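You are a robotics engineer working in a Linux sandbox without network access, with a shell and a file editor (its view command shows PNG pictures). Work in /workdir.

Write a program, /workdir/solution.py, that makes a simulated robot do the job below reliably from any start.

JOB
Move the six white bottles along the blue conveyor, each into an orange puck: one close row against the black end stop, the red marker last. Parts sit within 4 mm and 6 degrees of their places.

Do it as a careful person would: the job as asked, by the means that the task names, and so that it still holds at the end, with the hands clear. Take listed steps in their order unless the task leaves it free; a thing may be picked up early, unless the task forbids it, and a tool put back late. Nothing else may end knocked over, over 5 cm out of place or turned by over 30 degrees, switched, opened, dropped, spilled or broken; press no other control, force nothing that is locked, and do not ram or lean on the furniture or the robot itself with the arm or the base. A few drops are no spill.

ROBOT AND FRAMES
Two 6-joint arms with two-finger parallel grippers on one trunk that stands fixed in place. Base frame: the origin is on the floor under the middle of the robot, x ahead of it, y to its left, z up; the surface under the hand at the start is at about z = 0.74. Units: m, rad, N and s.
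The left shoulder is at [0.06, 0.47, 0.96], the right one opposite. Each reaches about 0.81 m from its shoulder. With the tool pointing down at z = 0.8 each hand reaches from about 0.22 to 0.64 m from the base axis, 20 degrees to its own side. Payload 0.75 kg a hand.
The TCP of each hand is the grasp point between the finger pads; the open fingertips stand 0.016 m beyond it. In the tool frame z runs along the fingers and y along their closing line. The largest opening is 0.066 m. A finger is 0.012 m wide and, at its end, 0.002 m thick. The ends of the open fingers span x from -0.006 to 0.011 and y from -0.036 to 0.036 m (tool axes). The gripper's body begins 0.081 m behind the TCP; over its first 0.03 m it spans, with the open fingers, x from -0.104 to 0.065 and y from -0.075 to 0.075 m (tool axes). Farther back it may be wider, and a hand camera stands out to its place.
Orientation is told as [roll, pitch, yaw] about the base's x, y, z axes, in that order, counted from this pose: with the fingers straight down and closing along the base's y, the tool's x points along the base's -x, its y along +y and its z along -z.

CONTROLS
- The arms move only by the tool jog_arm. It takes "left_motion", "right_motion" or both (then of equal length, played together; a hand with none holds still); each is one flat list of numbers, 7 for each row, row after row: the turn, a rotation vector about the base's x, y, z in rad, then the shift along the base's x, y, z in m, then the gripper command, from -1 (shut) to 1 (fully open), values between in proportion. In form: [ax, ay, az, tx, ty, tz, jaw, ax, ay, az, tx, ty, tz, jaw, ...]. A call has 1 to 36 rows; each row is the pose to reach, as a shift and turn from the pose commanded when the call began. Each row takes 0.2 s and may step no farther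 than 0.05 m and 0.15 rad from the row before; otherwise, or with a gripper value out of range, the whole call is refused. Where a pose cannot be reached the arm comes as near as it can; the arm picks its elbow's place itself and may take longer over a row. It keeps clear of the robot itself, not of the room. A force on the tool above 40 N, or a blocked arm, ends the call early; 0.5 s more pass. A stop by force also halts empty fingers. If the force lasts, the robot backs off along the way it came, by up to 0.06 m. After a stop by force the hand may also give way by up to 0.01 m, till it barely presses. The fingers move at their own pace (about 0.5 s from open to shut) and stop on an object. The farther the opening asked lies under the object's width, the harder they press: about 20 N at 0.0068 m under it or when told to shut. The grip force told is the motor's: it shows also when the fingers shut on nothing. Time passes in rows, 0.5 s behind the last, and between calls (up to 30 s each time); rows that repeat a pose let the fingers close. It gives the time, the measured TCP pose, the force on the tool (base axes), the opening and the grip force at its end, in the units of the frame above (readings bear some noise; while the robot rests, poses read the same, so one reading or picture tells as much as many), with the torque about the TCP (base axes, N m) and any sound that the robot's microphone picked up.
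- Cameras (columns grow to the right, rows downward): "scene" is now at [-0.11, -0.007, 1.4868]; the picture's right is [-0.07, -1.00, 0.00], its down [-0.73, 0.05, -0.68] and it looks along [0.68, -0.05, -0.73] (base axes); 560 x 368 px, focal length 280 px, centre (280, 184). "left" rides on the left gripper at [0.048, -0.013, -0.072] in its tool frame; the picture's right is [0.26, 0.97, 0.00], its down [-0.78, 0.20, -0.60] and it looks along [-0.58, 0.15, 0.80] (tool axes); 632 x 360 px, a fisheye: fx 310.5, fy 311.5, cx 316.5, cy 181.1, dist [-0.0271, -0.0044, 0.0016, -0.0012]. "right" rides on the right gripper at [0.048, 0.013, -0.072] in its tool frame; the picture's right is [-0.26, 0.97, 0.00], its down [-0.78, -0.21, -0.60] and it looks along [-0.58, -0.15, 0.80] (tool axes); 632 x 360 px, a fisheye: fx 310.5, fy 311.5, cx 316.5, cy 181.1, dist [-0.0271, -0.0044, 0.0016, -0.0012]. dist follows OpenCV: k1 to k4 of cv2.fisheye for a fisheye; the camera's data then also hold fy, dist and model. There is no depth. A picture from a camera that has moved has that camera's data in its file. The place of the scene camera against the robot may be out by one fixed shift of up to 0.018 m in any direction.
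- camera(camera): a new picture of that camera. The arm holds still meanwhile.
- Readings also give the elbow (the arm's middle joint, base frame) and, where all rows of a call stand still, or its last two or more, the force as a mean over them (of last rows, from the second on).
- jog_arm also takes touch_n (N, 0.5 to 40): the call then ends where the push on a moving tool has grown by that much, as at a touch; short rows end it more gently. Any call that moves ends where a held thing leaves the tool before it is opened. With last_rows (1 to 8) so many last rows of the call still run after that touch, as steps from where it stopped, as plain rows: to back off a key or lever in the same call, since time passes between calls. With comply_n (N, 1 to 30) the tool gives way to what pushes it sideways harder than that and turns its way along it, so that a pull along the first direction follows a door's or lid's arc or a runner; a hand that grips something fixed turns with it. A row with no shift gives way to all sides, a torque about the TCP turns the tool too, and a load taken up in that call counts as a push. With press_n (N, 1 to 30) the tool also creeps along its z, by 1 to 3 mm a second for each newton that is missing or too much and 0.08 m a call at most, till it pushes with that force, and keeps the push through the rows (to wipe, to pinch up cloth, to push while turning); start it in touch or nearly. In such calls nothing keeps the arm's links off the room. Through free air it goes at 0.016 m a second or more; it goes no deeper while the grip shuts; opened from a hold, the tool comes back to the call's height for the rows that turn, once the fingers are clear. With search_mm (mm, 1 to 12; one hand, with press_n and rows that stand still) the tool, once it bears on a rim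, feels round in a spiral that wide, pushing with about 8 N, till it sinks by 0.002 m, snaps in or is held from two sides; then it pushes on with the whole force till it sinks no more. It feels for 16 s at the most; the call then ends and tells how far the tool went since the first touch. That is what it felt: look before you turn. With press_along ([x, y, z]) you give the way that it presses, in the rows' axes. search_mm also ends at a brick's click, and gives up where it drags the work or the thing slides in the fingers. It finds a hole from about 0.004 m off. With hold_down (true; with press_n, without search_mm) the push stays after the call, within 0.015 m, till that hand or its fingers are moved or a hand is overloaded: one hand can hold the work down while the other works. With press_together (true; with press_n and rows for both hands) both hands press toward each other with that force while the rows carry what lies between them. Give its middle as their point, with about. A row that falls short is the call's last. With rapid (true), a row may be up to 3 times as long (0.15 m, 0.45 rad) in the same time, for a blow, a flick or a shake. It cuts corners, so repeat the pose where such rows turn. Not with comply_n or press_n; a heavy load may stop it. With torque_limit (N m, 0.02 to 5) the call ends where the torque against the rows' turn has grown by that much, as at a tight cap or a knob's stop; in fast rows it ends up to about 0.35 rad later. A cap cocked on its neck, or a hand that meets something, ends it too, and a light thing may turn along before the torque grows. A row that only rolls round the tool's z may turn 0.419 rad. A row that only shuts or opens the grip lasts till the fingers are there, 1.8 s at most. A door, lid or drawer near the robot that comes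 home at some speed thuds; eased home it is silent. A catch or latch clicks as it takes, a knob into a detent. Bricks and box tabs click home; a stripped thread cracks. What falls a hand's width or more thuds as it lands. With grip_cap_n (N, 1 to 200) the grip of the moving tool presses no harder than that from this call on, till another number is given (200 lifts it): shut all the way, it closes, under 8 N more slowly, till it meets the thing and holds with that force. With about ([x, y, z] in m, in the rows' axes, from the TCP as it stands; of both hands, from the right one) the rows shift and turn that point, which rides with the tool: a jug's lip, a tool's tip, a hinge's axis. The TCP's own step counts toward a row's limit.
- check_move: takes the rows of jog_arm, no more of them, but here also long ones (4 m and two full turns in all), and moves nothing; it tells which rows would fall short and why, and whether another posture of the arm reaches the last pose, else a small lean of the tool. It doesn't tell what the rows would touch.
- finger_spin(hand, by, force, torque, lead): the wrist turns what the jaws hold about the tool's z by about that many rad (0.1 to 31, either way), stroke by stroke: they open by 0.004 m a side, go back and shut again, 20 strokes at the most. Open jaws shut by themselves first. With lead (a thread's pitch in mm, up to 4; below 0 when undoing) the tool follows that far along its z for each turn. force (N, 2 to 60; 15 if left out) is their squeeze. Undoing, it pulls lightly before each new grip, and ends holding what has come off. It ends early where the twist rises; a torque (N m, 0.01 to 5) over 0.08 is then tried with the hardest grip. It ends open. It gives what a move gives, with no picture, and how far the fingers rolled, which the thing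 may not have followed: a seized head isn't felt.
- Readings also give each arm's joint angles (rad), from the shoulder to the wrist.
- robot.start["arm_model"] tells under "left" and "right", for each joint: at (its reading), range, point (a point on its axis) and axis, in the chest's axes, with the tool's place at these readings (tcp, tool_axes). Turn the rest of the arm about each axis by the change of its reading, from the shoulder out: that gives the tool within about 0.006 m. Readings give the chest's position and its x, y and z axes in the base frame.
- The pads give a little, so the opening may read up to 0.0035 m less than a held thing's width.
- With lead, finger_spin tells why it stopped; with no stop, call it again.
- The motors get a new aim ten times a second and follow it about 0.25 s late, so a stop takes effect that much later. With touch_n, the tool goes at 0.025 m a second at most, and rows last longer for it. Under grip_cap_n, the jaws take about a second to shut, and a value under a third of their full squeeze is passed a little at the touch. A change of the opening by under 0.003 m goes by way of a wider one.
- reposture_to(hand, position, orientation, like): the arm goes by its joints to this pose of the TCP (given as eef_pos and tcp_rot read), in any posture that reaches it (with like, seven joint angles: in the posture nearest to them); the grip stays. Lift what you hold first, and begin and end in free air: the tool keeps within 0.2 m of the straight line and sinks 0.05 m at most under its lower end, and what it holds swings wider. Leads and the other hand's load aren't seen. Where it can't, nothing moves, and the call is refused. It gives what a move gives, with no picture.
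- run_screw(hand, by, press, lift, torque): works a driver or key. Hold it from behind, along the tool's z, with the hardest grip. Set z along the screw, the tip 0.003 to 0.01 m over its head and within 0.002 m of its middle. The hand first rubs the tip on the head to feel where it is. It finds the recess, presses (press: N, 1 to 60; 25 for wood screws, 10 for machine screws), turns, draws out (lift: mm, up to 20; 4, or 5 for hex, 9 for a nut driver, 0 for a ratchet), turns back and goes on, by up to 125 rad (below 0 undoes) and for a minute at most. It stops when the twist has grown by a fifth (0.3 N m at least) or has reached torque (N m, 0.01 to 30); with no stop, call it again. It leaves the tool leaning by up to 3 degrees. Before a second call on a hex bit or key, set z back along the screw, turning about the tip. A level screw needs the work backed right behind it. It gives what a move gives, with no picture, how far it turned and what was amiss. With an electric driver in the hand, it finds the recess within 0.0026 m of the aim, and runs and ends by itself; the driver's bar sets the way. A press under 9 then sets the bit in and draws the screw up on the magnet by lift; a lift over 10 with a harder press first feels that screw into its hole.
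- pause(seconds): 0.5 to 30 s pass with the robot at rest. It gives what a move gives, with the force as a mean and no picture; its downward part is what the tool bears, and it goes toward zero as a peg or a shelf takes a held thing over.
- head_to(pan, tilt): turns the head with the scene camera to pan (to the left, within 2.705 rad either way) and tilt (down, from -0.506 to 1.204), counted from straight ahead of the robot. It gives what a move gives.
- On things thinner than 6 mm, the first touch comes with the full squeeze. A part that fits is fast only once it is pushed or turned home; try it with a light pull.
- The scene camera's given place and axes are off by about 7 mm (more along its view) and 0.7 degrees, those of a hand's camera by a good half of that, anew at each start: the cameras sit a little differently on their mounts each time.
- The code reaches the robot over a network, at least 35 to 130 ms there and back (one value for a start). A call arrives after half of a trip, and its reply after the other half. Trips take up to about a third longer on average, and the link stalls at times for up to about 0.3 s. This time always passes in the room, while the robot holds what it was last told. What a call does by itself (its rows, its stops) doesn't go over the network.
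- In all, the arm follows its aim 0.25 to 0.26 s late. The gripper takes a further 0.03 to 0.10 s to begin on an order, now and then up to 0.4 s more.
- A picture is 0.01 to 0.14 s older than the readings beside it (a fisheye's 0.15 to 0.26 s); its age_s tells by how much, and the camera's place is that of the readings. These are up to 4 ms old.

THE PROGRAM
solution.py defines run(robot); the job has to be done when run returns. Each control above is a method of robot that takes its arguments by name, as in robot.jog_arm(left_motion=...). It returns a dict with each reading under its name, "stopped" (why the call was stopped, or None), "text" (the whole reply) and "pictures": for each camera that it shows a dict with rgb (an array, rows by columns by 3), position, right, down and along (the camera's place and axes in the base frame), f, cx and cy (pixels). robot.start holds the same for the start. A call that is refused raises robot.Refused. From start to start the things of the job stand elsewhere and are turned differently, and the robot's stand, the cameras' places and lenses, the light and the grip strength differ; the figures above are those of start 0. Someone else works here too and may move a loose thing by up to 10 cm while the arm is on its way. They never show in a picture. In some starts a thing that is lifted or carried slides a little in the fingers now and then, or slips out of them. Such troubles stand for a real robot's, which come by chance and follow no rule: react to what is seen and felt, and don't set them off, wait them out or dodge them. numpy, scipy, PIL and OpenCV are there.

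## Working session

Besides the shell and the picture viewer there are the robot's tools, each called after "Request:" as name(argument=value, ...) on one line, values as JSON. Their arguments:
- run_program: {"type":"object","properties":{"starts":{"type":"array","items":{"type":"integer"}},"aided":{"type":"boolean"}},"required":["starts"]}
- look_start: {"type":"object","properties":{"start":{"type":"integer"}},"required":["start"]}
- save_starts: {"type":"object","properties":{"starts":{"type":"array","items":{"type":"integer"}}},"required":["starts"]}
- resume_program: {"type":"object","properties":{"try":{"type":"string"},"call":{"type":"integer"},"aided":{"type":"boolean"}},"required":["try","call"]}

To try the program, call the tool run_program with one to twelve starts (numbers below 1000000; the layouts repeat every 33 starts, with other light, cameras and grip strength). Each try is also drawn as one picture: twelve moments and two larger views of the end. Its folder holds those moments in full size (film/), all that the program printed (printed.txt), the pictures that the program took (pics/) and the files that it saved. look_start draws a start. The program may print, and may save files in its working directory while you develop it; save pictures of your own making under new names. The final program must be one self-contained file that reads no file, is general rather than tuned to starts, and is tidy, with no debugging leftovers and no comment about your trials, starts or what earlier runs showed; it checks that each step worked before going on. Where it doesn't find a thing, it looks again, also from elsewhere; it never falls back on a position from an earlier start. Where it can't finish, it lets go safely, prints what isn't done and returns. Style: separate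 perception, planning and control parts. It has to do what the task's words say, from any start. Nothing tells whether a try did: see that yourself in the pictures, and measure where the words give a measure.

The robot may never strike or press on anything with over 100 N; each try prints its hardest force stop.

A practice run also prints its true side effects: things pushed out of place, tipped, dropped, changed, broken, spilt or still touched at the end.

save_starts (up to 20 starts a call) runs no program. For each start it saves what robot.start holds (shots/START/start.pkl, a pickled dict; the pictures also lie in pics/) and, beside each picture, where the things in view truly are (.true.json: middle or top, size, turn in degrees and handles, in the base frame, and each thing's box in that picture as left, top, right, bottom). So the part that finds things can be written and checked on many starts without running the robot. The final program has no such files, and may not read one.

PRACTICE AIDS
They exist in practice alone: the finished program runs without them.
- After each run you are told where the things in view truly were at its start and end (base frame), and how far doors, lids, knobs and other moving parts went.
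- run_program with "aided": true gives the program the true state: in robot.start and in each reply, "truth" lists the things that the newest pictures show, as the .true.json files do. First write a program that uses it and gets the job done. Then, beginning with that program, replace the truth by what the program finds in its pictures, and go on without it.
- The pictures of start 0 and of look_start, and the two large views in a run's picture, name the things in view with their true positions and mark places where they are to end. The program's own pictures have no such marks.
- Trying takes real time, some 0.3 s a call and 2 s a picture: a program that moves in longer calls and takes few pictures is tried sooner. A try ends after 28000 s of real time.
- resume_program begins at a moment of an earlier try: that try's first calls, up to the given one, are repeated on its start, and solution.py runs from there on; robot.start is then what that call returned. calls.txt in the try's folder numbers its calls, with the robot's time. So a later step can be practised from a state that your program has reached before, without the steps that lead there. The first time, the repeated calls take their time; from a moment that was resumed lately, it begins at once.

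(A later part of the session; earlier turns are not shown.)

```bash
cd /workdir && sed -n 1,520p src/b_percep.py
```

```text
# ======================================================================================
# Perception: pictures, outlines, and one estimate of the things and of the arms' errors
# ======================================================================================


def ramp(value, low, high):
    return np.clip((value - low) / (high - low), 0.0, 1.0)


class Picture:
    """A camera picture with its lens and its colour-balanced channels."""

    def __init__(self, data):
        self.focal = np.array([data["f"], data.get("fy", data["f"])], float)
        self.centre = np.array([data["cx"], data["cy"]], float)
        self.dist = np.array(data["dist"]) if data.get("model") == "fisheye" else None
        u, _, vt = np.linalg.svd(np.array([data["right"], data["down"], data["along"]], float).T)
        self.given_pose = Pose(data["position"], u @ vt)

        rgb = np.asarray(data["rgb"], np.float32)
        self.size = np.array(rgb.shape[1::-1])
        sparse = rgb[::4, ::4].reshape(-1, 3)
        top, low = sparse.max(axis=1), sparse.min(axis=1)
        plain = (top > 0.55 * np.percentile(top, 80)) & (top - low < 0.42 * top)
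        red, green, blue = np.moveaxis(rgb / np.median(sparse[plain], axis=0), -1, 0)
        light = np.maximum(np.maximum(red, green), blue)
        warmth = (red - blue) / (red + blue + 0.25)
        yellowish = ramp((green - blue) / np.maximum(red - blue, 0.05), 0.14, 0.26)
        self.channels = {
            "warm": red - blue,
            "cold": np.maximum(blue - red, 0.0),
            "light": np.minimum(light, 0.9),
            "dark": -np.minimum(light, 0.7),
            "white": red,
            "orange": ramp(warmth, 0.15, 0.3) * yellowish,
            "red": ramp(warmth, 0.15, 0.3) * (1 - yellowish),
            "blue": ramp(-warmth, 0.12, 0.22) * ramp(blue - red, 0.2, 0.36),
            "black": 1 - ramp(light, 0.35, 0.6),
            "pale": ramp(np.minimum(red, green), 0.45, 0.75),
            "cream": ramp(warmth, 0.0, 0.05) * ramp(green, 0.45, 0.75),
        }

    def project(self, points):
        """Pixels of points given in the camera's frame."""
        radial = np.maximum(length(points[..., :2]), 1e-12)
        angle = np.arctan2(radial, points[..., 2])
        if self.dist is None:
            spread = np.tan(np.minimum(angle, 1.4))
        else:
            angle = np.minimum(angle, 1.6)
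            spread = angle * np.polyval([*self.dist[::-1], 1.0], angle ** 2)
        return points[..., :2] * (spread / radial)[..., None] * self.focal + self.centre

    def gradient(self, points):
        """How the pixels change with the points: n x 2 x 3."""
        pixels = self.project(points)
        return np.stack([(self.project(points + step) - pixels) / 1e-6 for step in 1e-6 * np.eye(3)], -1)

    def contains(self, pixels, margin=4):
        inside = np.all((pixels > margin) & (pixels < self.size - 1 - margin), axis=-1)
        if self.dist is not None:
            inside &= length(pixels - self.centre) < self.size[0] / 2 - margin
        return inside

    def sample(self, channel, pixels):
        return map_coordinates(self.channels[channel], [pixels[..., 1], pixels[..., 0]], order=1, mode="nearest")

    def find_edges(self, channel, pixels, normals, reach):
        """Offset along each normal of the steepest fall of the channel, and how steep it is."""
        offsets = np.arange(-np.ceil(reach.max()) - 4, np.ceil(reach.max()) + 4.25, 0.5)
        probes = pixels[:, None] + normals[:, None] * offsets[:, None]
        falls = [-2 * gaussian_filter1d(self.sample(name, probes), 2.0, axis=1, order=1)
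                 for name in (("white", "warm") if channel == "any" else (channel,))]
        fall = np.hypot(falls[0], 2 * falls[1]) if channel == "any" else falls[0]
        nearness = np.abs(offsets) / reach[:, None]
        peaks = (fall >= np.roll(fall, 1, axis=1)) & (fall >= np.roll(fall, -1, axis=1)) & (nearness <= 1) & self.contains(probes)
        best = np.argmax(fall * (1 - 0.5 * nearness ** 2) * peaks, axis=1).clip(1, len(offsets) - 2)
        rows = np.arange(len(pixels))
        before, peak, after = fall[rows, best - 1], fall[rows, best], fall[rows, best + 1]
        offset = offsets[best] + (0.25 * (before - after) / np.minimum(before - 2 * peak + after, -1e-9)).clip(-0.5, 0.5)
        return offset, peak * peaks[rows, best]


# ---- Outlines: points on an edge, with its tangent and the way out, in the thing's frame.

Outline = namedtuple("Outline", "name channel points tangents outward")
EDGE_CONTRAST = {"warm": 0.03, "cold": 0.04, "light": 0.04, "dark": 0.03, "white": 0.04, "any": 0.025}


def arc(name, channel, radius, z, angles, outward=None):
    radial = ring(1.0, 0.0, angles)
    outward = radial if outward is None else np.tile(outward, (len(angles), 1))
    return Outline(name, channel, ring(radius, z, angles), np.cross(UP, radial), outward)


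def line(name, channel, start, end, outward, count):
    start, end = np.array(start), np.array(end)
    points = start + np.linspace(0.08, 0.92, count)[:, None] * (end - start)
    return Outline(name, channel, points, np.tile(unit(end - start), (count, 1)), np.tile(outward, (count, 1)))


def facing(eye, radius):
    """The bearing of the eye from a cylinder's axis, and half the angle of the side that it sees."""
    return np.arctan2(eye[1], eye[0]), np.arccos(min(1.0, radius / max(length(eye[:2]), 1e-9)))


def flanks(name, channel, eye, radius, low, high, count):
    bearing, half = facing(eye, radius)
    return [line(name, channel, ring(radius, low, angle), ring(radius, high, angle), ring(1.0, 0.0, angle), count)
            for angle in (bearing - half, bearing + half) if half > 0.5]


def rim(name, channel, eye, radius, z, near, count, share=0.92):
    """The near or far part of a cylinder's rim, as part of its silhouette."""
    bearing, half = facing(eye, radius)
    angles = np.linspace(-share, share, count) * (half if near else np.pi - half) + bearing + (0 if near else np.pi)
    return [arc(name, channel, radius, z, angles)] if not near or half > 0.4 else []


def band_edge(name, eye, radius, z, outward):
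    """Where a light band round a bottle ends on the dark glass."""
    bearing, half = facing(eye, radius)
    return [arc(name, "light", radius, z, bearing + half * np.linspace(-0.8, 0.8, 12), outward)] if half > 0.5 else []


def disc_outlines(name, eye):
    return (rim(name + " top", "warm", eye, PUCK_RADIUS, PUCK_HEIGHT, False, 18)
            + rim(name + " foot", "warm", eye, PUCK_RADIUS, 0.0, True, 12)
            + flanks(name + " side", "warm", eye, PUCK_RADIUS, 0.0, PUCK_HEIGHT, 4))


def puck_outlines(eye):
    angles = np.linspace(0, 2 * np.pi, 20, endpoint=False)
    hole = arc("hole", "white", PUCK_HOLE, PUCK_HEIGHT, angles)
    return disc_outlines("puck", eye) + [hole._replace(outward=-hole.outward)]


def marker_outlines(eye):
    return (disc_outlines("base", eye) + rim("stem top", "warm", eye, STEM_RADIUS, MARKER_HEIGHT, False, 8)
            + flanks("stem side", "warm", eye, STEM_RADIUS, PUCK_HEIGHT + 0.015, MARKER_HEIGHT, 8))


def bottle_outlines(eye):
    return (band_edge("label top", eye, BOTTLE_RADIUS, LABEL_HIGH, UP)
            + band_edge("label foot", eye, BOTTLE_RADIUS, LABEL_LOW, -UP)
            + band_edge("cap foot", eye, CAP_RADIUS, CAP_LOW, -UP)
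            + flanks("label side", "any", eye, BOTTLE_RADIUS, LABEL_LOW, LABEL_HIGH, 10)
            + flanks("cap side", "any", eye, CAP_RADIUS, CAP_LOW, BOTTLE_HEIGHT, 3)
            + rim("cap top", "any", eye, CAP_RADIUS, BOTTLE_HEIGHT, False, 10))


def belt_outlines(eye):
    """The borders of the blue: a rail's upper edge, the belt's own edge, and the stop."""
    found = []
    for side in (-1, 1):
        across = side * eye[0]
        rail = across > RAIL_INNER
        x, z = (RAIL_INNER, RAIL_TOP) if rail else (RAIL_INNER, RAIL_FOOT)
        name = "rail top" if rail else "rail foot"
        if not rail and x + (x - across) * z / (eye[2] - z) > BELT_HALF_WIDTH:
            x, z, name = BELT_HALF_WIDTH, 0.0, "belt edge"
        outward = np.array([side, 0, 0]) if not rail else np.array([side, 0, -1.0])
        for start in np.arange(0.0, BELT_LENGTH - 0.1, 0.2):
            found.append(line(name, "cold", (side * x, start, z), (side * x, start + 0.2, z), outward, 14))
    if eye[1] > 0.01:
        found.append(line("stop foot", "cold", (-0.018, 0, STOP_GAP), (0.018, 0, STOP_GAP), (0, -1.0, 1.0), 8))
    for y, outward, shown in ((0.0, 1.0, eye[1] < -0.003), (-STOP_THICKNESS, -1.0, eye[1] > -STOP_THICKNESS)):
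        if shown:
            found.append(line("stop top", "dark", (-0.033, y, STOP_HEIGHT), (0.033, y, STOP_HEIGHT), (0, outward, 1.0), 10))
    return found


def finger_outlines(opening):
    found = []
    for side in (-1, 1):
        for edge, outward, count in ((FINGER_BACK, (-1.0, 0, 0), 14), (FINGER_END, UP, 5), (FINGER_FRONT, (1.0, 0, 0), 14)):
            start, end = (edge + (0, opening / 2, 0)) * (1, side, 1)
            cut = (0.2, 0.8) if edge is FINGER_END else (0.0, 0.85)
            found.append(line("finger", "dark", *(start + share * (end - start) for share in cut), outward, count))
    return found


OUTLINES = {"puck": puck_outlines, "bottle": bottle_outlines, "marker": marker_outlines, "belt": belt_outlines}
# Blur and shading shift each kind of edge outward by about so many pixels.
EDGE_SHIFT = {"puck top": -0.1, "puck foot": -0.8, "puck side": -0.35, "hole": 0.1, "base top": -0.45, "base foot": -0.55,
              "base side": -0.25, "stem top": 0.0, "stem side": -0.25, "label top": 0.1, "label foot": 0.25,
              "label side": 0.5, "cap foot": -0.15, "cap side": -0.1, "cap top": -0.5, "rail top": 0.3, "rail foot": 0.0,
              "belt edge": 0.3, "stop foot": -0.2, "stop top": -0.2, "finger": 0.0}
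SOLIDS = {kind: [prism(r - 0.0003, low + 0.0005, high - 0.0005) for r, low, high in shape]
          for kind, shape in SHAPES.items()}
SOLIDS["belt"] = [Solid(box_corners(xs, ys, zs)) for xs, ys, zs in (
    ((-FRAME_HALF_WIDTH, FRAME_HALF_WIDTH), (-0.05, BELT_LENGTH), (TABLE_Z - BELT_Z, -0.001)),
    ((-RAIL_OUTER, -RAIL_INNER - 0.001), (0, BELT_LENGTH), (0.0, RAIL_TOP - 0.001)),
    ((RAIL_INNER + 0.001, RAIL_OUTER), (0, BELT_LENGTH), (RAIL_FOOT + 0.001, RAIL_TOP - 0.001)),
    ((-FRAME_HALF_WIDTH, FRAME_HALF_WIDTH), (0.001 - STOP_THICKNESS, -0.001), (STOP_GAP, STOP_HEIGHT - 0.001)))]
FINGER_SOLIDS = {side: [Solid(corners * (1, side, 1)) for corners in (FINGER_CORNERS, KNUCKLE_CORNERS)] for side in (-1, 1)}
ARM_SOLIDS = (prism(0.06, 0.0, 0.32), prism(0.05, -0.04, 0.34),
              Solid(np.vstack([BODY_CORNERS, box_corners((-0.04, 0.04), (-0.04, 0.04), (-0.24,))])))


# ---- Templates: where a standing thing shows which colour, +x pointing at the camera.

def fan(radius, z, first, last, count):
    return ring(radius, z, np.radians(np.linspace(first, last, count)))


TEMPLATES = {
    "puck": [("orange", 1, fan(0.0215, PUCK_HEIGHT, 0, 330, 12)),
             ("orange", -1, np.vstack([fan(0.031, PUCK_HEIGHT, 90, 270, 7), fan(0.031, 0.0, -60, 60, 5)]))],
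    "marker": [("red", 1, np.vstack([fan(0.02, PUCK_HEIGHT, -90, 90, 5), fan(0.025, 0.018, -50, 50, 3),
                                     [(0, 0, z) for z in (0.05, 0.07, 0.085, 0.094)]])),
               ("red", -1, np.vstack([fan(0.017, MARKER_HEIGHT, 90, 270, 5), fan(0.031, 0.003, -80, 80, 5)]))],
    "bottle": [("black", 1, fan(0.0165, 0.0725, -50, 50, 5)),
               ("pale", 1, np.vstack([fan(BOTTLE_RADIUS, z, -45, 45, 3) for z in (0.063, 0.047, 0.033)])),
               ("cream", 1, np.vstack([fan(CAP_RADIUS, 0.089, -45, 45, 3), fan(0.007, BOTTLE_HEIGHT, 0, 270, 4)])),
               ("black", -1, fan(0.0235, 0.070, -90, 90, 2))],
}
TEMPLATE_MIDDLE = {"puck": PUCK_HEIGHT, "marker": 0.05, "bottle": 0.07}
TEMPLATE_PASS = {"puck": 0.55, "marker": 0.55, "bottle": 0.5}
TEMPLATE_FAIL = {"puck": 0.6, "marker": 0.5, "bottle": 0.15}


def template_values(picture, eye, spots, channel, points):
    """A template's points round each spot, the channel's values there, and which lie in the picture."""
    toward = unit((eye.p - spots) * (1, 1, 0))
    places = spots[:, None] + points @ np.stack([toward, np.cross(UP, toward), np.broadcast_to(UP, spots.shape)], axis=1)
    pixels = picture.project(eye.inverse() @ places)
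    return places, picture.sample(channel, pixels), picture.contains(pixels, 1)


def absent(picture, eye, kind, spot, hidden):
    """Whether the picture has a clear view of the spot and lacks the colours of such a thing there."""
    spots, score = np.vstack([spot, spot + ring(0.004, 0.0, np.arange(6.0))]), 1.0
    for channel, sign, points in TEMPLATES[kind]:
        if sign > 0:
            places, value, shown = template_values(picture, eye, spots, channel, points)
            shown &= ~hidden(places.reshape(-1, 3)).reshape(shown.shape)
            if shown.mean() < 0.55:
                return False
            score = score * (value * shown).sum(axis=1) / np.maximum(shown.sum(axis=1), 1)
    return score.max() < TEMPLATE_FAIL[kind]


def detect(picture, eye, kind, spots, hidden):
    """Those of the spots where a thing of the kind stands, the surest first."""
    score = np.ones(len(spots))
    for channel, sign, points in TEMPLATES[kind]:
        places, value, shown = template_values(picture, eye, spots, channel, points)
        value = value if sign > 0 else 1 - value
        promising = np.flatnonzero((value * shown).mean(axis=1) > 0.3)
        shown[promising] &= ~hidden(places[promising].reshape(-1, 3)).reshape(-1, len(points))
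        score *= (value * shown).sum(axis=1) / np.maximum(shown.sum(axis=1), (0.7 if sign > 0 else 0.5) * len(points))
        spots, score = spots[score > TEMPLATE_PASS[kind]], score[score > TEMPLATE_PASS[kind]]
    found = []
    while len(spots):
        distance = length(spots - spots[np.argmax(score)])
        weight = np.maximum(score - 0.88 * score.max(), 0) * (distance < 0.012)
        found.append(weight @ spots / weight.sum())
        spots, score = spots[distance > 0.03], score[distance > 0.03]
    return found


def grid(xs, ys, z, step):
    return box_corners(np.arange(*xs, step), np.arange(*ys, step), (z,))


def detect_belt(picture, eye):
    """The belt's rough pose: its origin at the foot of the stop, its y against the flow."""
    step = 0.004
    xs, ys = np.arange(0.35, 0.85, step), np.arange(-0.85, 0.85, step)
    plane = np.stack([*np.meshgrid(xs, ys, indexing="ij"), np.full((len(xs), len(ys)), BELT_Z)], -1)
    pixels = picture.project(eye.inverse() @ plane)
    blue = (picture.sample("blue", pixels) > 0.5) & picture.contains(pixels, 1)
    count, labels, stats, _ = cv2.connectedComponentsWithStats(blue.astype(np.uint8), connectivity=4)
    strips = [k for k in range(1, count) if stats[k, cv2.CC_STAT_WIDTH] * step > 0.3
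              and 0.02 < stats[k, cv2.CC_STAT_AREA] / stats[k, cv2.CC_STAT_WIDTH] * step < 0.065]
    if not strips:
        return None
    strip = plane[labels == max(strips, key=lambda k: stats[k, cv2.CC_STAT_AREA])]
    end = np.percentile(strip[:, 1], 0.4)
    free = strip[(strip[:, 1] > end + 0.03) & (strip[:, 1] < end + 0.4)]
    slope, x = np.polyfit(free[:, 1] - end, free[:, 0], 1)
    return Pose((x - 0.003, end + 0.004, BELT_Z), about_z(-np.arctan(slope)))


# ---- The estimate

class Belief:
    """A Gaussian over named blocks of numbers."""

    def __init__(self):
        self.mean, self.cov, self.block = np.zeros(0), np.zeros((0, 0)), {}

    def restart(self, key, sigma):
        if key not in self.block:
            self.block[key] = np.arange(len(self.mean), len(self.mean) + len(sigma))
            self.mean, self.cov = np.pad(self.mean, (0, len(sigma))), np.pad(self.cov, (0, len(sigma)))
        at = self.block[key]
        self.mean[at] = self.cov[at] = self.cov[:, at] = 0.0
        self.loosen(key, np.maximum(sigma, 1e-6))

    def loosen(self, key, sigma):
        at = self.block[key]
        self.cov[at, at] += np.square(sigma)

    def solve(self, rows, misfit):
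        """The mean and covariance once `rows @ change = misfit` is measured with unit noise."""
        cov = np.linalg.solve(np.eye(len(self.mean)) + self.cov @ (rows.T @ rows), self.cov)
        return self.mean + cov @ (rows.T @ misfit), (cov + cov.T) / 2

    def take(self, rows, misfit):
        self.mean, self.cov = self.solve(rows, misfit)

    def save(self):
        return self.mean.copy(), self.cov.copy()

    def restore(self, saved):
        self.mean, self.cov = saved[0].copy(), saved[1].copy()


class Thing:
    """One thing: `base` is its pose in the room, or in the tool of its holder, before correction."""

    def __init__(self, kind, name):
        self.kind, self.name = kind, name
        self.base = self.holder = None
        self.pivot = np.zeros(3)
        self.confirmed = self.missing = False
        self.support = 0


Edges = namedtuple("Edges", "owner name rows misfit sharp scale pixels normals")

# Per arm: joint zeros, shift of the shoulder, shift and turn of the camera on its mount.
ARM_DOUBT = np.r_[0.015, 0.012, 0.012, 0.06, 0.025, 0.06, [0.006] * 3, [0.004] * 3, [0.005] * 3]
ARM_DRIFT = np.r_[[0.0004] * 3, [0.001] * 3, [0.0002] * 3, [0.0] * 6]
SCENE_DOUBT = np.r_[[0.013] * 3, [0.012] * 3]
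SCENE_DRIFT = np.r_[[0.0002] * 3, [0.0004] * 3]
THING_DRIFT = np.r_[0.0001, 0.0001, [0.0] * 4]


def sliding(sigma):
    """The doubt about a thing that stands on a level surface."""
    return np.array([sigma, sigma, 0, 0, 0, 0])


def held_doubt(shift, pivot):
    """A held thing slides along the pads and pivots about the closing line, but hardly otherwise."""
    return np.array([shift, 0.0002, shift, 0.003, pivot, 0.003])


class World:
    """Keeps track of all things and learns, from the same pictures, where the hands truly are."""

    def __init__(self, start):
        self.belief = Belief()
        self.belief.restart("scene", SCENE_DOUBT)
        self.belief.restart("bias", np.ones(len(EDGE_SHIFT)))
        self.mounts, self.joints, self.opening = {}, {}, {}
        for hand in HANDS:
            self.belief.restart(hand, ARM_DOUBT)
            self.mounts[hand] = read_tool(start, hand).inverse() @ Picture(start["pictures"][hand]).given_pose
        self.belt = Thing("belt", "belt")
        self.pucks = [Thing("puck", f"puck {k + 1}") for k in range(BOTTLES)]
        self.bottles = [Thing("bottle", f"bottle {k + 1}") for k in range(BOTTLES)]
        self.marker = Thing("marker", "marker")
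        self.things = [self.marker] + self.pucks + self.bottles
        for thing in self.things + [self.belt]:
            self.belief.restart(thing.name, np.zeros(6))
        self.note(start)

    def note(self, reply):
        for hand in HANDS:
            self.joints[hand] = inverse(hand, read_tool(reply, hand))
            self.opening[hand] = reply[hand + "_opening"]

    # Poses under the present estimate, or under the trial values `state`.

    def values(self, key, state=None):
        return (self.belief.mean if state is None else state)[self.belief.block[key]]

    def tool(self, hand, state=None):
        return self.tool_at(hand, self.joints[hand], state)

    def tool_at(self, hand, joints, state=None):
        errors = self.values(hand, state)
        return forward(hand, joints + errors[:6]).shifted(errors[6:9])

    def joints_for(self, hand, tool, longest=1.0):
        """The joint readings at which the tool truly has this pose."""
        errors = self.values(hand)
        return inverse(hand, tool.shifted(-errors[6:9]), longest) - errors[:6]

    def own_pose(self, thing, state=None):
        change = self.values(thing.name, state)
        return thing.base.turned(change[3:], thing.pivot).shifted(change[:3])

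    def pose(self, thing, state=None):
        pose = self.own_pose(thing, state)
        return self.tool(thing.holder, state) @ pose if thing.holder else pose

    def eye(self, camera, picture, state=None):
        errors = self.values(camera, state)[-6:]
        mount = picture.given_pose if camera == "scene" else self.mounts[camera]
        mount = mount.turned(errors[3:], mount.p).shifted(errors[:3])
        return mount if camera == "scene" else self.tool(camera, state) @ mount

    def known(self):
        return [thing for thing in self.things if thing.base is not None]

    def standing(self):
        return [thing for thing in self.known() if not thing.holder and not thing.missing]

    def put(self, thing, pose, doubt):
        thing.base, thing.pivot, thing.holder, thing.missing = pose, pose.p, None, False
        self.belief.restart(thing.name, doubt)

    def attach(self, thing, hand, grip, doubt):
        thing.base, thing.pivot, thing.holder, thing.missing = grip, PAD, hand, False
        self.belief.restart(thing.name, doubt)

    def doubt(self, thing, sigma):
        self.belief.loosen(thing.name, sigma)

    def load(self):
        return next((thing for thing in self.things if thing.holder), None)

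    def bottle_in(self, puck):
        return next((bottle for bottle in self.standing() if bottle.kind == "bottle"
                     and length(self.pose(bottle).p - self.pose(puck).p - UP * PUCK_FLOOR) < 0.008), None)

    def place_on(self, anchor, point):
        """A function that gives a point of the anchor, as the estimate of that improves."""
        return lambda: self.pose(anchor) @ point

    def lane(self, point):
        """A point in the belt's frame: across, upstream of the stop, and up."""
        return self.pose(self.belt).inverse() @ point

    def nest(self, bottle, puck):
        """Take in that the bottle stands in the puck, which has gone along with it."""
        self.doubt(puck, sliding(0.03))
        rows = np.zeros((2, len(self.belief.mean)))
        for thing, sign in ((bottle, 1), (puck, -1)):
            rows[(0, 1), self.belief.block[thing.name][:2]] = sign
        self.belief.take(rows / 0.0006, (self.pose(puck).p - self.pose(bottle).p)[:2] / 0.0006)

    def push_row(self, row, foot):
        """Take in that something has been slid to the foot, pushing the row ahead of it."""
        along = max(self.lane(foot)[1], slot(len(row)))
        for puck in reversed(row):
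            along -= PITCH
            excess = self.lane(self.pose(puck).p)[1] - along
            if excess < 0.0012:
                return
            for thing in filter(None, (puck, self.bottle_in(puck))):
                self.belief.mean[self.belief.block[thing.name][:3]] -= excess * self.pose(self.belt).R[:, 1]
                self.doubt(thing, sliding(0.001 + 0.05 * excess))

    # Reading a picture.

    def prepare(self, camera, picture):
        self.belief.restart("bias", np.ones(len(EDGE_SHIFT)))
        self.belief.loosen(camera, SCENE_DRIFT if camera == "scene" else ARM_DRIFT)
        if camera != "scene":
            self.joints[camera] = inverse(camera, picture.given_pose @ self.mounts[camera].inverse())

    def observe_fingers(self, hand, picture):
        """Learn from the open fingers how the camera sits on the hand."""
        self.prepare(hand, picture)
        self.fit(hand, picture, [hand], (36, 24, 12, 6, 3, 3))

    def observe(self, camera, picture):
        """Update the estimate; afterwards each thing tells whether it was confirmed or is missing."""
        self.prepare(camera, picture)
        if self.belt.base is None:
            pose = detect_belt(picture, self.eye(camera, picture))
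            if pose is None:
                return
            self.put(self.belt, pose, np.array([0.015, 0.015, 0, 0, 0, 0.02]))
            self.fit(camera, picture, [self.belt], (8, 5, 3, 2))
        for thing in self.standing():
            self.doubt(thing, THING_DRIFT)
        self.match(camera, picture)
        self.refine(camera, picture, [self.belt], self.known())
        eye = self.eye(camera, picture)
        for thing in reversed(self.standing()):
            if not thing.confirmed and not (thing.kind == "puck" and self.bottle_in(thing)):
                screens = self.screens(camera, [self.belt] + [other for other in self.known() if other is not thing])
                thing.missing = absent(picture, eye, thing.kind, self.pose(thing).p, partial(self.hidden, screens, eye))
        self.adopt(camera, picture)

    def observe_load(self, thing, picture):
        """Measure how a thing sits in the fingers; if it has slid far, try out where it may have got to."""
        hand, grip = thing.holder, self.own_pose(thing)
        self.doubt(thing, held_doubt(0.001, 0.02))
        self.observe(hand, picture)
        if thing.confirmed:
            return
        earlier, belief, trials = dict(vars(thing)), self.belief.save(), []
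        for slide in (0.0, 0.005, 0.01):
            for swing in np.radians([0, -10, 10, -20, 20, -32, 32]):
                guess = grip.shifted(-slide * grip.R[:, 2]).turned((0, swing, 0), PAD)
                self.attach(thing, hand, guess, held_doubt(0.003, 0.09))
                self.refine(hand, picture, [], [thing])
                if thing.confirmed:
                    trials.append((thing.support, dict(vars(thing)), self.belief.save()))
                self.belief.restore(belief)
        _, state, belief = max(trials, key=lambda trial: trial[0], default=(0, earlier, belief))
        vars(thing).update(state)
        self.belief.restore(belief)

    def refine(self, camera, picture, fixed, things):
        """Fit the outlines of the things, leaving out those that the picture does not confirm."""
        before = self.belief.save()
        while True:
            support = self.fit(camera, picture, fixed + things, (16, 8, 4, 2.5, 2.5))
            for thing in things:
```

```bash
cd /workdir && sed -n 520,720p src/b_percep.py
```

```text
            for thing in things:
                shown, thing.support = support.get(thing, (0, 0))
                thing.confirmed = thing.support >= max(14, 0.5 * shown)
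                thing.missing &= not thing.confirmed
            if all(thing.confirmed or not thing.support for thing in things):
                return
            self.belief.restore(before)
            things = [thing for thing in things if thing.confirmed]
            if not fixed + things:
                return

    def twist_rows(self, pose_under, keys, state):
        """A pose, and how it moves with the state: 6 x n, as a twist about the origin."""
        pose, rows = pose_under(state), np.zeros((6, len(state)))
        for at in np.concatenate([self.belief.block[key] for key in keys if key]):
            trial = state.copy()
            trial[at] += 1e-6
            moved = pose_under(trial)
            skew = moved.R @ pose.R.T
            spin = np.array([skew[2, 1], skew[0, 2], skew[1, 0]]) / 1e-6
            rows[:, at] = np.r_[(moved.p - pose.p) / 1e-6 - np.cross(spin, pose.p), spin]
        return pose, rows

    def eye_rows(self, camera, picture, state):
        return self.twist_rows(lambda trial: self.eye(camera, picture, trial), [camera], state)

    def owner_rows(self, owner, state):
        if owner in HANDS:
            return self.twist_rows(lambda trial: self.tool(owner, trial), [owner], state)
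        return self.twist_rows(lambda trial: self.pose(owner, trial), [owner.name, owner.holder], state)

    def screens(self, camera, things):
        """The solids that can stand in a camera's way, with their poses."""
        found = [(self.pose(thing), solid) for thing in things for solid in SOLIDS[thing.kind]]
        for hand in HANDS:
            upper, fore, _ = links(hand, self.joints[hand])
            tool = self.tool(hand)
            if hand != camera:
                found += zip((upper, fore, tool), ARM_SOLIDS)
            for side, solids in FINGER_SOLIDS.items():
                found += [(tool @ Pose((0, side * self.opening[hand] / 2, 0)), solid) for solid in solids]
        return [(pose.inverse(), solid) for pose, solid in found]

    @staticmethod
    def hidden(screens, eye, points):
        blocked = np.zeros(len(points), bool)
        for to_own, solid in screens:
            blocked |= solid.blocks(to_own @ eye.p, to_own @ points)
        return blocked

    def sightings(self, camera, picture):
        """Rough places of the standing things that the picture shows: kind, foot and pixel."""
        eye, belt = self.eye(camera, picture), self.pose(self.belt)
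        hidden = partial(self.hidden, self.screens(camera, [self.belt] + [thing for thing in self.things if thing.holder]), eye)
        table = belt @ grid((-0.46, -0.045), (-0.16, BELT_LENGTH + 0.14), TABLE_Z - BELT_Z, 0.004)
        lane = belt @ grid((-0.021, 0.022), (0.0, BELT_LENGTH), 0.0, 0.003)
        return [(kind, spot, picture.project(eye.inverse() @ (spot + UP * TEMPLATE_MIDDLE[kind])))
                for kind in TEMPLATES for spots in (table, lane) for spot in detect(picture, eye, kind, spots, hidden)]

    def match(self, camera, picture):
        """Align the estimate with the sightings, the plainest first."""
        sightings, waiting = self.sightings(camera, picture), [thing for thing in self.known() if not thing.holder]
        while True:
            pairs = []
            view = self.eye_rows(camera, picture, self.belief.mean)
            for thing in waiting:
                near = [k for k, (kind, spot, _) in enumerate(sightings)
                        if kind == thing.kind and np.all(np.abs(spot - thing.base.p) < (0.08, 0.08, 0.02))]
                if near:
                    pixel, rows, noise = self.expected(thing, picture, view)
                    spread = np.linalg.inv(rows @ self.belief.cov @ rows.T + noise ** 2 * np.eye(2))
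                    for k in near:
                        misfit = sightings[k][2] - pixel
                        pairs.append((misfit @ spread @ misfit, k, thing, rows / noise, misfit / noise))
            if not pairs or min(pair[0] for pair in pairs) > 12:
                return
            _, k, thing, rows, misfit = min(pairs, key=lambda pair: pair[0] + 4 * (pair[2].kind == "bottle"))
            self.belief.take(rows, misfit)
            waiting.remove(thing)
            del sightings[k]

    def adopt(self, camera, picture):
        """Take each sighting that no confirmed thing explains for a new or moved thing, if its outline fits."""
        for kind, spot, pixel in self.sightings(camera, picture):
            if kind == "bottle" and any(sideways(self.pose(puck).p - spot) < 0.015 for puck in self.pucks if puck in self.standing()):
                spot = spot + UP * PUCK_FLOOR
            thing = self.candidate(kind, spot)
            if thing is None:
                continue
            earlier, belief = dict(vars(thing)), self.belief.save()
            self.put(thing, Pose(spot), sliding(0.05))
            now, rows, noise = self.expected(thing, picture, self.eye_rows(camera, picture, self.belief.mean))
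            self.belief.take(rows / noise, (pixel - now) / noise)
            self.refine(camera, picture, [], [thing])
            if not (thing.confirmed and self.has_room(thing, self.pose(thing).p, 0.005)):
                vars(thing).update(earlier)
                self.belief.restore(belief)

    def candidate(self, kind, spot):
        """The thing that an unexplained sighting would be: one close by, a missing one, a new one, or one out of sight."""
        def rank(thing):
            if thing.base is None:
                return 2.0
            distance = length(self.pose(thing).p - spot)
            return distance + (0 if distance < 0.03 else 1 if thing.missing else 3 if distance < 0.12 else 9)

        best = min((thing for thing in self.things if thing.kind == kind and not thing.confirmed and not thing.holder),
                   key=rank, default=None)
        return best if best and rank(best) < 9 and self.has_room(best, spot, 0.012) else None

    def has_room(self, thing, foot, slack):
        """Whether a thing could stand at the foot, given the rails and the other things."""
        radius = SHAPES[thing.kind][0][0]
        across, _, height = self.lane(foot)
        if height > -0.02 and abs(across) > RAIL_INNER - radius + slack:
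            return False
        for other in self.standing():
            offset = self.pose(other).p - foot
            nested = {thing.kind, other.kind} == {"puck", "bottle"} and sideways(offset) < 0.002 + slack
            if other is not thing and not nested and abs(offset[2]) < 0.02 and sideways(offset) < radius + SHAPES[other.kind][0][0] - slack:
                return False
        return True

    def expected(self, thing, picture, view):
        """Where the picture should show a thing's middle, how that moves with the state, and its noise."""
        eye, eye_rows = view
        pose, rows = self.owner_rows(thing, self.belief.mean)
        point = pose @ (UP * TEMPLATE_MIDDLE[thing.kind])
        seen = eye.inverse() @ point
        slope = picture.gradient(seen[None])[0] @ eye.R.T
        rows = np.hstack([slope, np.cross(point, slope)]) @ (rows - eye_rows)
        return picture.project(seen), rows, 1.0 + 0.003 * picture.focal[0] / length(seen)

    def edges(self, camera, picture, owners, state, widest):
        """Look for the owners' outlines near where the state puts them."""
        eye, eye_rows = self.eye_rows(camera, picture, state)
        to_camera = eye.inverse()
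        parts = []
        for owner in owners:
            pose, rows = self.owner_rows(owner, state)
            outlines = (finger_outlines(self.opening[owner]) if owner in HANDS
                        else OUTLINES[owner.kind](pose.inverse() @ eye.p))
            parts += [(owner, outline, pose, rows - eye_rows, pose @ outline.points) for outline in outlines]
        everything = np.vstack([part[4] for part in parts])
        shown = picture.contains(picture.project(to_camera @ everything), 6)
        if owners != [camera]:
            present = [self.belt] + [thing for thing in self.known() if not thing.missing]
            kept, self.belief.mean = self.belief.mean, state
            shown[shown] = ~self.hidden(self.screens(camera, present), eye, everything[shown])
            self.belief.mean = kept
        found = []
        for (owner, outline, pose, twist, points), use in zip(parts, np.split(shown, np.cumsum([len(p[4]) for p in parts]))):
            if not use.any():
                continue
            points, seen = points[use], to_camera @ points[use]
            pixels, slope = picture.project(seen), picture.gradient(seen) @ eye.R.T
            tangents = unit(np.einsum("nij,nj->ni", slope, outline.tangents[use] @ pose.R.T))
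            normals = tangents[:, ::-1] * (1, -1)
            normals *= np.sign(np.einsum("ni,nij,nj->n", normals, slope, outline.outward[use] @ pose.R.T))[:, None]
            pull = np.einsum("ni,nij->nj", normals, slope)
            rows = np.hstack([pull, np.cross(points, pull)]) @ twist
            bias = self.belief.block["bias"][list(EDGE_SHIFT).index(outline.name)]
            rows[:, bias] = np.hypot(0.3, 0.0002 * length(pull))
            pixels = pixels + normals * (EDGE_SHIFT[outline.name] + rows[:, bias] * state[bias])[:, None]
            spread = np.sqrt(np.maximum(np.sum(rows @ self.belief.cov * rows, axis=1), 0))
            misfit, contrast = picture.find_edges(outline.channel, pixels, normals, np.minimum(3 * spread + 2.5, widest))
            found.append(Edges(owner, outline.name, rows, misfit, contrast > EDGE_CONTRAST[outline.channel],
                               length(pull), pixels, normals))
        return found

    def fit(self, camera, picture, owners, reaches):
        """Fit the outlines to the picture, coarse to fine. Gives each owner's shown and agreeing points."""
        state, cov, found = self.belief.mean.copy(), self.belief.cov, []
        for reach in reaches:
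            found = self.edges(camera, picture, owners, state, reach)
            if not found:
                return {}
            rows = np.vstack([part.rows for part in found])
            misfit = np.concatenate([part.misfit for part in found])
            sharp = np.concatenate([part.sharp for part in found])
            noise = np.concatenate([np.hypot(0.4, 0.00025 * part.scale) for part in found])
            crowd = np.concatenate([np.full(len(part.sharp), max(1.0, part.sharp.sum() / 4)) for part in found])
            target, left = misfit + rows @ (state - self.belief.mean), np.zeros(len(misfit))
            for _ in range(4):
                weight = sharp / (noise * np.sqrt(crowd) * (1 + (left / np.maximum(2 * noise, reach / 3)) ** 2))
                state, cov = self.belief.solve(rows * weight[:, None], target * weight)
                left = target - rows @ (state - self.belief.mean)
        self.belief.mean, self.belief.cov = state, cov
        agreeing = sharp & (np.abs(left) < 1.0 + 2 * noise)
        support = {}
        for part, good in zip(found, np.split(agreeing, np.cumsum([len(part.sharp) for part in found]))):
            shown, count = support.get(part.owner, (0, 0))
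            support[part.owner] = shown + len(good), count + good.sum()
        return support
```

```bash
cd /workdir && cat src/c_plan.py
```

```text
# ======================================================================================
# Planning: clearances, grips, relay spots and paths
# ======================================================================================

GRIP_HEIGHT = {"puck": 0.0215, "bottle": 0.088, "marker": 0.084}
GRIP_WIDTH = {"puck": 2 * PUCK_RADIUS, "bottle": 2 * CAP_RADIUS, "marker": 2 * STEM_RADIUS}
APPROACH_OPENING = {"puck": 0.062, "bottle": 0.042, "marker": 0.04}
RELEASE_OPENING = {"puck": 0.057, "bottle": 0.035, "marker": 0.032}
HEIGHT = {kind: shape[-1][2] for kind, shape in SHAPES.items()}
STAND_OFF = 0.032
NUDGE = 0.002
RELAY_COST = 2.0
LATER_SITE_COST = 0.4
LONGEST_SPAN = 0.601
JOINT_LOW = np.array([-2.0, -1.2, 0.55, -2.5, 0.25, -2.6])
JOINT_HIGH = np.array([2.0, 1.19, 2.7, 2.5, 2.1, 2.6])

Grip = namedtuple("Grip", "cost heading tilt")
Carry = namedtuple("Carry", "cost hand source target site")
# A site: functions for where a thing is lowered and where it is then slid to, the height of the rim
# that it has to pass, the puck that takes it, and the row that it pushes ahead.
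Site = namedtuple("Site", "foot end rim puck pushed")


def table_site(spot):
    return Site(lambda: spot, lambda: spot, 0.0, None, [])


def row_sites(world, row):
    """Sites for the next piece of the row: in its slot, or short of it where the hand needs the room."""
    own = slot(len(row))
    free = world.lane(world.pose(row[-1]).p)[1] + PITCH + 0.005 if row else own + 0.009
    return [Site(world.place_on(world.belt, (0.0, max(free, own + short + 0.003), 0.0)),
                 world.place_on(world.belt, (0.0, own + short, 0.0)), RAIL_TOP, None, row)
            for short in (-NUDGE, 0.01, 0.02, 0.03, 0.045)]


def puck_site(world, row, puck):
    """A bottle goes into the puck and draws it up to the row."""
    index = row.index(puck)
    return Site(world.place_on(puck, UP * PUCK_FLOOR), world.place_on(world.belt, (0.0, slot(index) - NUDGE, PUCK_FLOOR)),
                PUCK_HEIGHT - PUCK_FLOOR, puck, row[:index])


def between(start, end, count):
    return np.array(start) + np.linspace(0, 1, count)[:, None] * (np.array(end) - start)


FINGER_POINTS = np.vstack([between(tip, root, 15) for tip, root in (
    ((-0.0025, 0.0, 0.016), (-0.022, 0.005, -0.04)), ((-0.0025, 0.002, 0.016), (-0.02, 0.024, -0.04)),
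    ((0.008, 0.0, 0.016), (0.02, 0.005, -0.04)), ((0.008, 0.002, 0.016), (0.02, 0.024, -0.04)))] + [KNUCKLE_CORNERS])
BODY_POINTS = np.vstack([box_corners((-0.025, 0.025), np.linspace(-0.075, 0.075, 11), (-0.081, -0.111)),
                         box_corners((-0.104, -0.08, -0.05), (-0.025, 0.0, 0.025), (-0.081, -0.125)),
                         box_corners((-0.035, 0.035), (-0.035, 0.0, 0.035), (-0.11, -0.14, -0.2))])
CAMERA_POINTS = np.vstack([box_corners((0.039,), (-0.011, 0.011), (-0.066,)), box_corners((0.056,), (-0.011, 0.011), (-0.073,)),
                           box_corners((0.065,), (-0.011, 0.011), (-0.086,)), box_corners((0.045,), (-0.011, 0.011), (-0.095,))])


def hand_points(hand, opening):
    finger = FINGER_POINTS + (0, opening / 2, 0)
    camera = CAMERA_POINTS + (0, 0.013 if hand == "right" else -0.013, 0)
    return np.vstack([finger, finger * (1, -1, 1), BODY_POINTS, camera])


def load_points(kind):
    angles = np.linspace(0, 2 * np.pi, 12, endpoint=False)
    return np.vstack([ring(radius, z, angles) for radius, low, high in SHAPES[kind] for z in (low, high)])


def outside(excess):
    """The signed distance from a box or cylinder, given by how much each of its bounds is passed."""
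    return length(np.maximum(excess, 0)) + np.minimum(excess.max(axis=-1), 0)


class Obstacles:
    """The table, the conveyor, the card behind it and the things, apart from some."""

    def __init__(self, world, *apart_from):
        self.to_belt = world.pose(world.belt).inverse()
        cylinders = []
        for thing in world.known():
            if thing not in apart_from and not thing.holder:
                pose = world.pose(thing)
                cylinders += [(*pose.p[:2], radius, pose.p[2] + high) for radius, _, high in SHAPES[thing.kind]]
                if thing.kind == "bottle":
                    cylinders.append((*pose.p[:2], BOTTLE_RADIUS, pose.p[2] + CAP_LOW - 0.003))
        self.cylinders = np.array(cylinders).reshape(-1, 4)

    def distance(self, points):
        x, y, z = (self.to_belt @ points).T
        along = np.abs(y - BELT_LENGTH / 2 + 0.025) - BELT_LENGTH / 2 - 0.025
        gaps = [points[:, 2] - TABLE_Z,
                outside(np.stack([np.abs(x) - FRAME_HALF_WIDTH, along, z], -1)),
                outside(np.stack([np.abs(np.abs(x) - RAIL_OUTER) - (RAIL_OUTER - RAIL_INNER), along, z - RAIL_TOP], -1)),
                outside(np.stack([np.abs(x) - FRAME_HALF_WIDTH, np.abs(y + STOP_THICKNESS / 2) - STOP_THICKNESS / 2,
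                                  z - STOP_HEIGHT], -1)),
                0.9 * (0.055 + 0.5 * (points[:, 2] - TABLE_Z) - x)]
        if len(self.cylinders):
            radial = length(points[:, None, :2] - self.cylinders[:, :2]) - self.cylinders[:, 2]
            gaps.append(outside(np.stack([radial, points[:, 2:] - self.cylinders[:, 3]], -1)).min(axis=1))
        return np.min(gaps, axis=0)

    def clearance(self, points):
        return self.distance(points).min()


def reachable(joints):
    return bool(np.all(joints > JOINT_LOW) and np.all(joints < JOINT_HIGH))


def bearing(hand, point):
    return np.arctan2(*(point - SHOULDER[hand])[1::-1])


def least_tilt(hand, point):
    """About how far the fingers must swing outward to reach a point."""
    return np.arcsin(np.clip((length((point - SHOULDER[hand])[..., :2]) - 0.575) / 0.21, 0, 1))


def tilt_cost(tilt):
    return 1.5 * tilt ** 2


def gripping(kind, foot, grip):
    """The tool's pose with its pads on a thing that stands at the foot."""
    axes = tool_axes(grip.heading, grip.tilt)
    return Pose(foot + UP * GRIP_HEIGHT[kind] - axes @ PAD, axes)


def backed_off(tool, distance):
    return tool.shifted(-distance * tool.R[:, 2])


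def stand_off(tool):
    """The pose from which the open fingers go in straight, their tips well over the thing's top."""
    return backed_off(tool, STAND_OFF / -tool.R[2, 2])


def best_grip(world, hand, kind, stations, tilt, opening, rise):
    """The heading that leaves the hand the most room at each station, a foot with its obstacles."""
    points, grips = hand_points(hand, opening), []
    wanted = np.tile(np.where(points[:, 2] > 0.0, 0.006, np.where(points[:, 2] > -0.02, 0.009, 0.016)), 3)
    for swing in np.radians(np.arange(-90, 91, 10)):
        grip, costs = Grip(0.0, bearing(hand, stations[0][0]) + swing, tilt), []
        for foot, obstacles in stations:
            tool = gripping(kind, foot, grip)
            if not all(reachable(world.joints_for(hand, pose)) for pose in (tool, tool.shifted(UP * rise), stand_off(tool))):
                break
            gaps = obstacles.distance(np.vstack([pose @ points for pose in (tool, backed_off(tool, 0.015), stand_off(tool))]))
            if gaps.min() < 0.0005:
                break
            joints = world.joints_for(hand, tool)
            costs.append(3 * max(0.0, (1 - gaps / wanted).max()) ** 2 + 0.12 * swing ** 2
                         + 4 * max(0.0, 0.8 - joints[2]) ** 2 + 3 * max(0.0, 0.5 - joints[4]) ** 2)
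        else:
            grips.append(grip._replace(cost=max(costs)))
    return min(grips, default=None)


def plan_carry(world, thing, start, site, hand):
    """The best grips at both ends for one hand to carry a thing upright from start to the site, or None."""
    obstacles, carries, kind = Obstacles(world, thing), [], thing.kind
    foot, end = site.foot(), site.end()
    stations = [(foot, obstacles)]
    if site.rim:
        ahead = [puck for puck in site.pushed if length(world.pose(puck).p - end) < PITCH - 0.006]
        stations.append((end, Obstacles(world, thing, *ahead)))
    top = max(start[2], foot[2]) + PUCK_HEIGHT + 0.012
    least = max(least_tilt(hand, start), least_tilt(hand, foot))
    for tilt in np.radians(np.arange(0, 58, 5)):
        if carries and tilt_cost(tilt) + 0.3 > min(carry.cost for carry in carries):
            break
        if tilt < least - 0.15:
            continue
        target = best_grip(world, hand, kind, stations, tilt, RELEASE_OPENING[kind], top - foot[2])
        source = target and best_grip(world, hand, kind, [(start, obstacles)], tilt, APPROACH_OPENING[kind], top - start[2])
        if source:
            carries.append(Carry(source.cost + target.cost + tilt_cost(tilt), hand, source, target, site))
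    return cheapest(carries)


def cheapest(carries):
    return min(filter(None, carries), key=lambda carry: carry.cost, default=None)


def nearer_hand(point):
    return min(HANDS, key=lambda hand: length(point - SHOULDER[hand]))


def table_spots(world, thing, foot, giver, taker):
    """Free spots on the table on the way to the foot that suit both hands, the handiest first."""
    start, belt = world.pose(thing).p, world.pose(world.belt).p
    spots = grid((0.28, belt[0] - 0.085), (-0.4, 0.41), TABLE_Z, 0.015)
    others = np.array([world.pose(other).p for other in world.known() if other is not thing])
    others = others[others[:, 2] < BELT_Z - 0.02]
    room = length(spots[:, None] - others).min(axis=1) if len(others) else np.ones(len(spots))
    cost = 1.5 * (length(spots - start) + length(spots - foot)) + 12 * np.maximum(0.12 - room, 0)
    for hand, end in ((giver, start), (taker, foot)):
        here, there = least_tilt(hand, spots), least_tilt(hand, end)
        cost += tilt_cost(np.maximum(here, there)) + 0.5 * np.maximum(there - here - 0.3, 0)
    usable = (room > 0.07) & (length(spots - start) > 0.05)
    spots, cost, chosen = spots[usable], cost[usable], []
    for spot in spots[np.argsort(cost)]:
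        if len(chosen) < 10 and all(length(spot - other) > 0.05 for other in chosen):
            chosen.append(spot)
    return chosen


def plan_route(world, thing, sites):
    """The first carry of the best way to one of the sites: direct, or by way of the table and the other hand."""
    def arrival(start, hands):
        best = None
        for rank, site in enumerate(sites):
            if best is None or best.cost > LATER_SITE_COST * rank + 0.5:
                carry = cheapest(plan_carry(world, thing, start, site, hand) for hand in hands)
                best = cheapest([best, carry and carry._replace(cost=carry.cost + LATER_SITE_COST * rank)])
        return best

    start = world.pose(thing).p
    direct = arrival(start, HANDS)
    if direct and direct.cost < RELAY_COST:
        return direct
    routes, giver, taker = [], nearer_hand(start), nearer_hand(sites[0].foot())
    for count, spot in enumerate(table_spots(world, thing, sites[0].foot(), giver, taker)):
        if count >= 2 and (routes or direct):
            break
        second = arrival(spot, HANDS)
        first = second and cheapest(plan_carry(world, thing, start, table_site(spot), hand) for hand in HANDS)
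        if first:
            routes.append(first._replace(cost=first.cost + second.cost + RELAY_COST / 2))
    return cheapest(routes + [direct])


def plan_put_away(world, thing, hand):
    """A free spot on the table for the thing in the hand, with the grip to set it there, or None."""
    own, here = world.own_pose(thing), world.pose(thing).p
    tilt = np.arctan2(-own.R[0, 2], -own.R[2, 2])
    for spot in table_spots(world, thing, here * (0.8, 1, 1), hand, hand):
        grip = best_grip(world, hand, thing.kind, [(spot, Obstacles(world, thing))], tilt, RELEASE_OPENING[thing.kind], 0.03)
        if grip:
            return table_site(spot), grip
    return None


def plan_view(world, hand, spot, swing, distance):
    """A reachable pose, clear of everything, from which the hand's camera sees the spot, or None."""
    obstacles, points = Obstacles(world), hand_points(hand, MAX_OPENING)
    options = [(tilt, share * swing) for tilt in np.radians(np.arange(0, 51, 10)) for share in (1, 0.75, 0.5, 0.25, 0)]
    for tilt, turned in sorted(options, key=lambda option: option[0] + 0.6 * abs(option[1] - swing)):
        axes = tool_axes(bearing(hand, spot) + turned, tilt)
        eye = Pose(R=axes) @ world.mounts[hand]
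        tool = Pose(spot - distance * unit(eye.R[:, 2] + 0.3 * axes[:, 2]) - eye.p, axes)
        while obstacles.clearance(tool @ points) < 0.05 and tool.p[2] < 1.1:
            tool = tool.shifted(UP * 0.005)
        if reachable(world.joints_for(hand, tool)):
            return tool
    return None


def rest_pose(hand):
    side = np.sign(SHOULDER[hand][1])
    return Pose((0.38, 0.4 * side, 0.99), tool_axes(-0.3 * side, 0.0))


def park_pose(hand):
    return Pose((0.3, 0.55 * np.sign(SHOULDER[hand][1]), 1.1), TOOL_DOWN)


def straight(start, end, step):
    """Poses along the straight way, without the first."""
    count = int(np.ceil(max(length(end.p - start.p) / step, length(start.turn_to(end)) / (4 * step), 1)))
    return [start.toward(end, (k + 1) / count) for k in range(count)]


def transit(world, hand, goal, load=None):
    """Poses from the tool's own to the goal, just high enough over all that lies on the way."""
    start, obstacles = world.tool(hand), Obstacles(world)
    points, margin, step = hand_points(hand, world.opening[hand]), 0.035, 0.03
    if load:
        points = np.vstack([points, world.own_pose(load) @ load_points(load.kind)])
        margin, step = 0.012, 0.016
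    first, last = world.joints[hand], world.joints_for(hand, goal, LONGEST_SPAN)
    count = int(max(length(goal.p - start.p) / 0.008, np.abs(last - first).max() / 0.04)) + 2
    poses = [world.tool_at(hand, joints) for joints in between(first, last, count)]
    if length((goal.p - start.p)[:2]) < 0.012 and length(start.turn_to(goal)) < 0.1:
        return straight(start, goal, step)
    lowest = []
    for pose in poses:
        height = min(start.p[2], goal.p[2])
        while (gap := obstacles.clearance(pose @ points + UP * (height - pose.p[2]))) < margin and height < 1.1:
            height += max(margin - gap, 0.002)
        lowest.append(height)
    lowest[0], lowest[-1] = max(lowest[0], start.p[2]), max(lowest[-1], goal.p[2])
    along = np.r_[0, np.cumsum([length((b.p - a.p)[:2]) for a, b in zip(poses, poses[1:])])]
    apart = np.maximum(np.abs(along[:, None] - along) - 0.02, 0)
    heights = (np.array(lowest) - (1.2 if load else 0.3) * apart).max(axis=1)
    corners = [start] + [pose.shifted(UP * (height - pose.p[2])) for pose, height in zip(poses, heights)] + [goal]
    return resampled(corners, step)


def resampled(corners, step):
    """Poses at an even pace along the corners, without the first."""
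    marks = np.r_[0, np.cumsum([max(length(b.p - a.p), length(a.turn_to(b)) / 4, 1e-9) for a, b in zip(corners, corners[1:])])]
    places = np.interp(np.linspace(0, marks[-1], int(marks[-1] / step) + 2)[1:], marks, np.arange(len(marks)))
    return [corners[int(at)].toward(corners[min(int(at) + 1, len(corners) - 1)], at % 1) for at in places]
```

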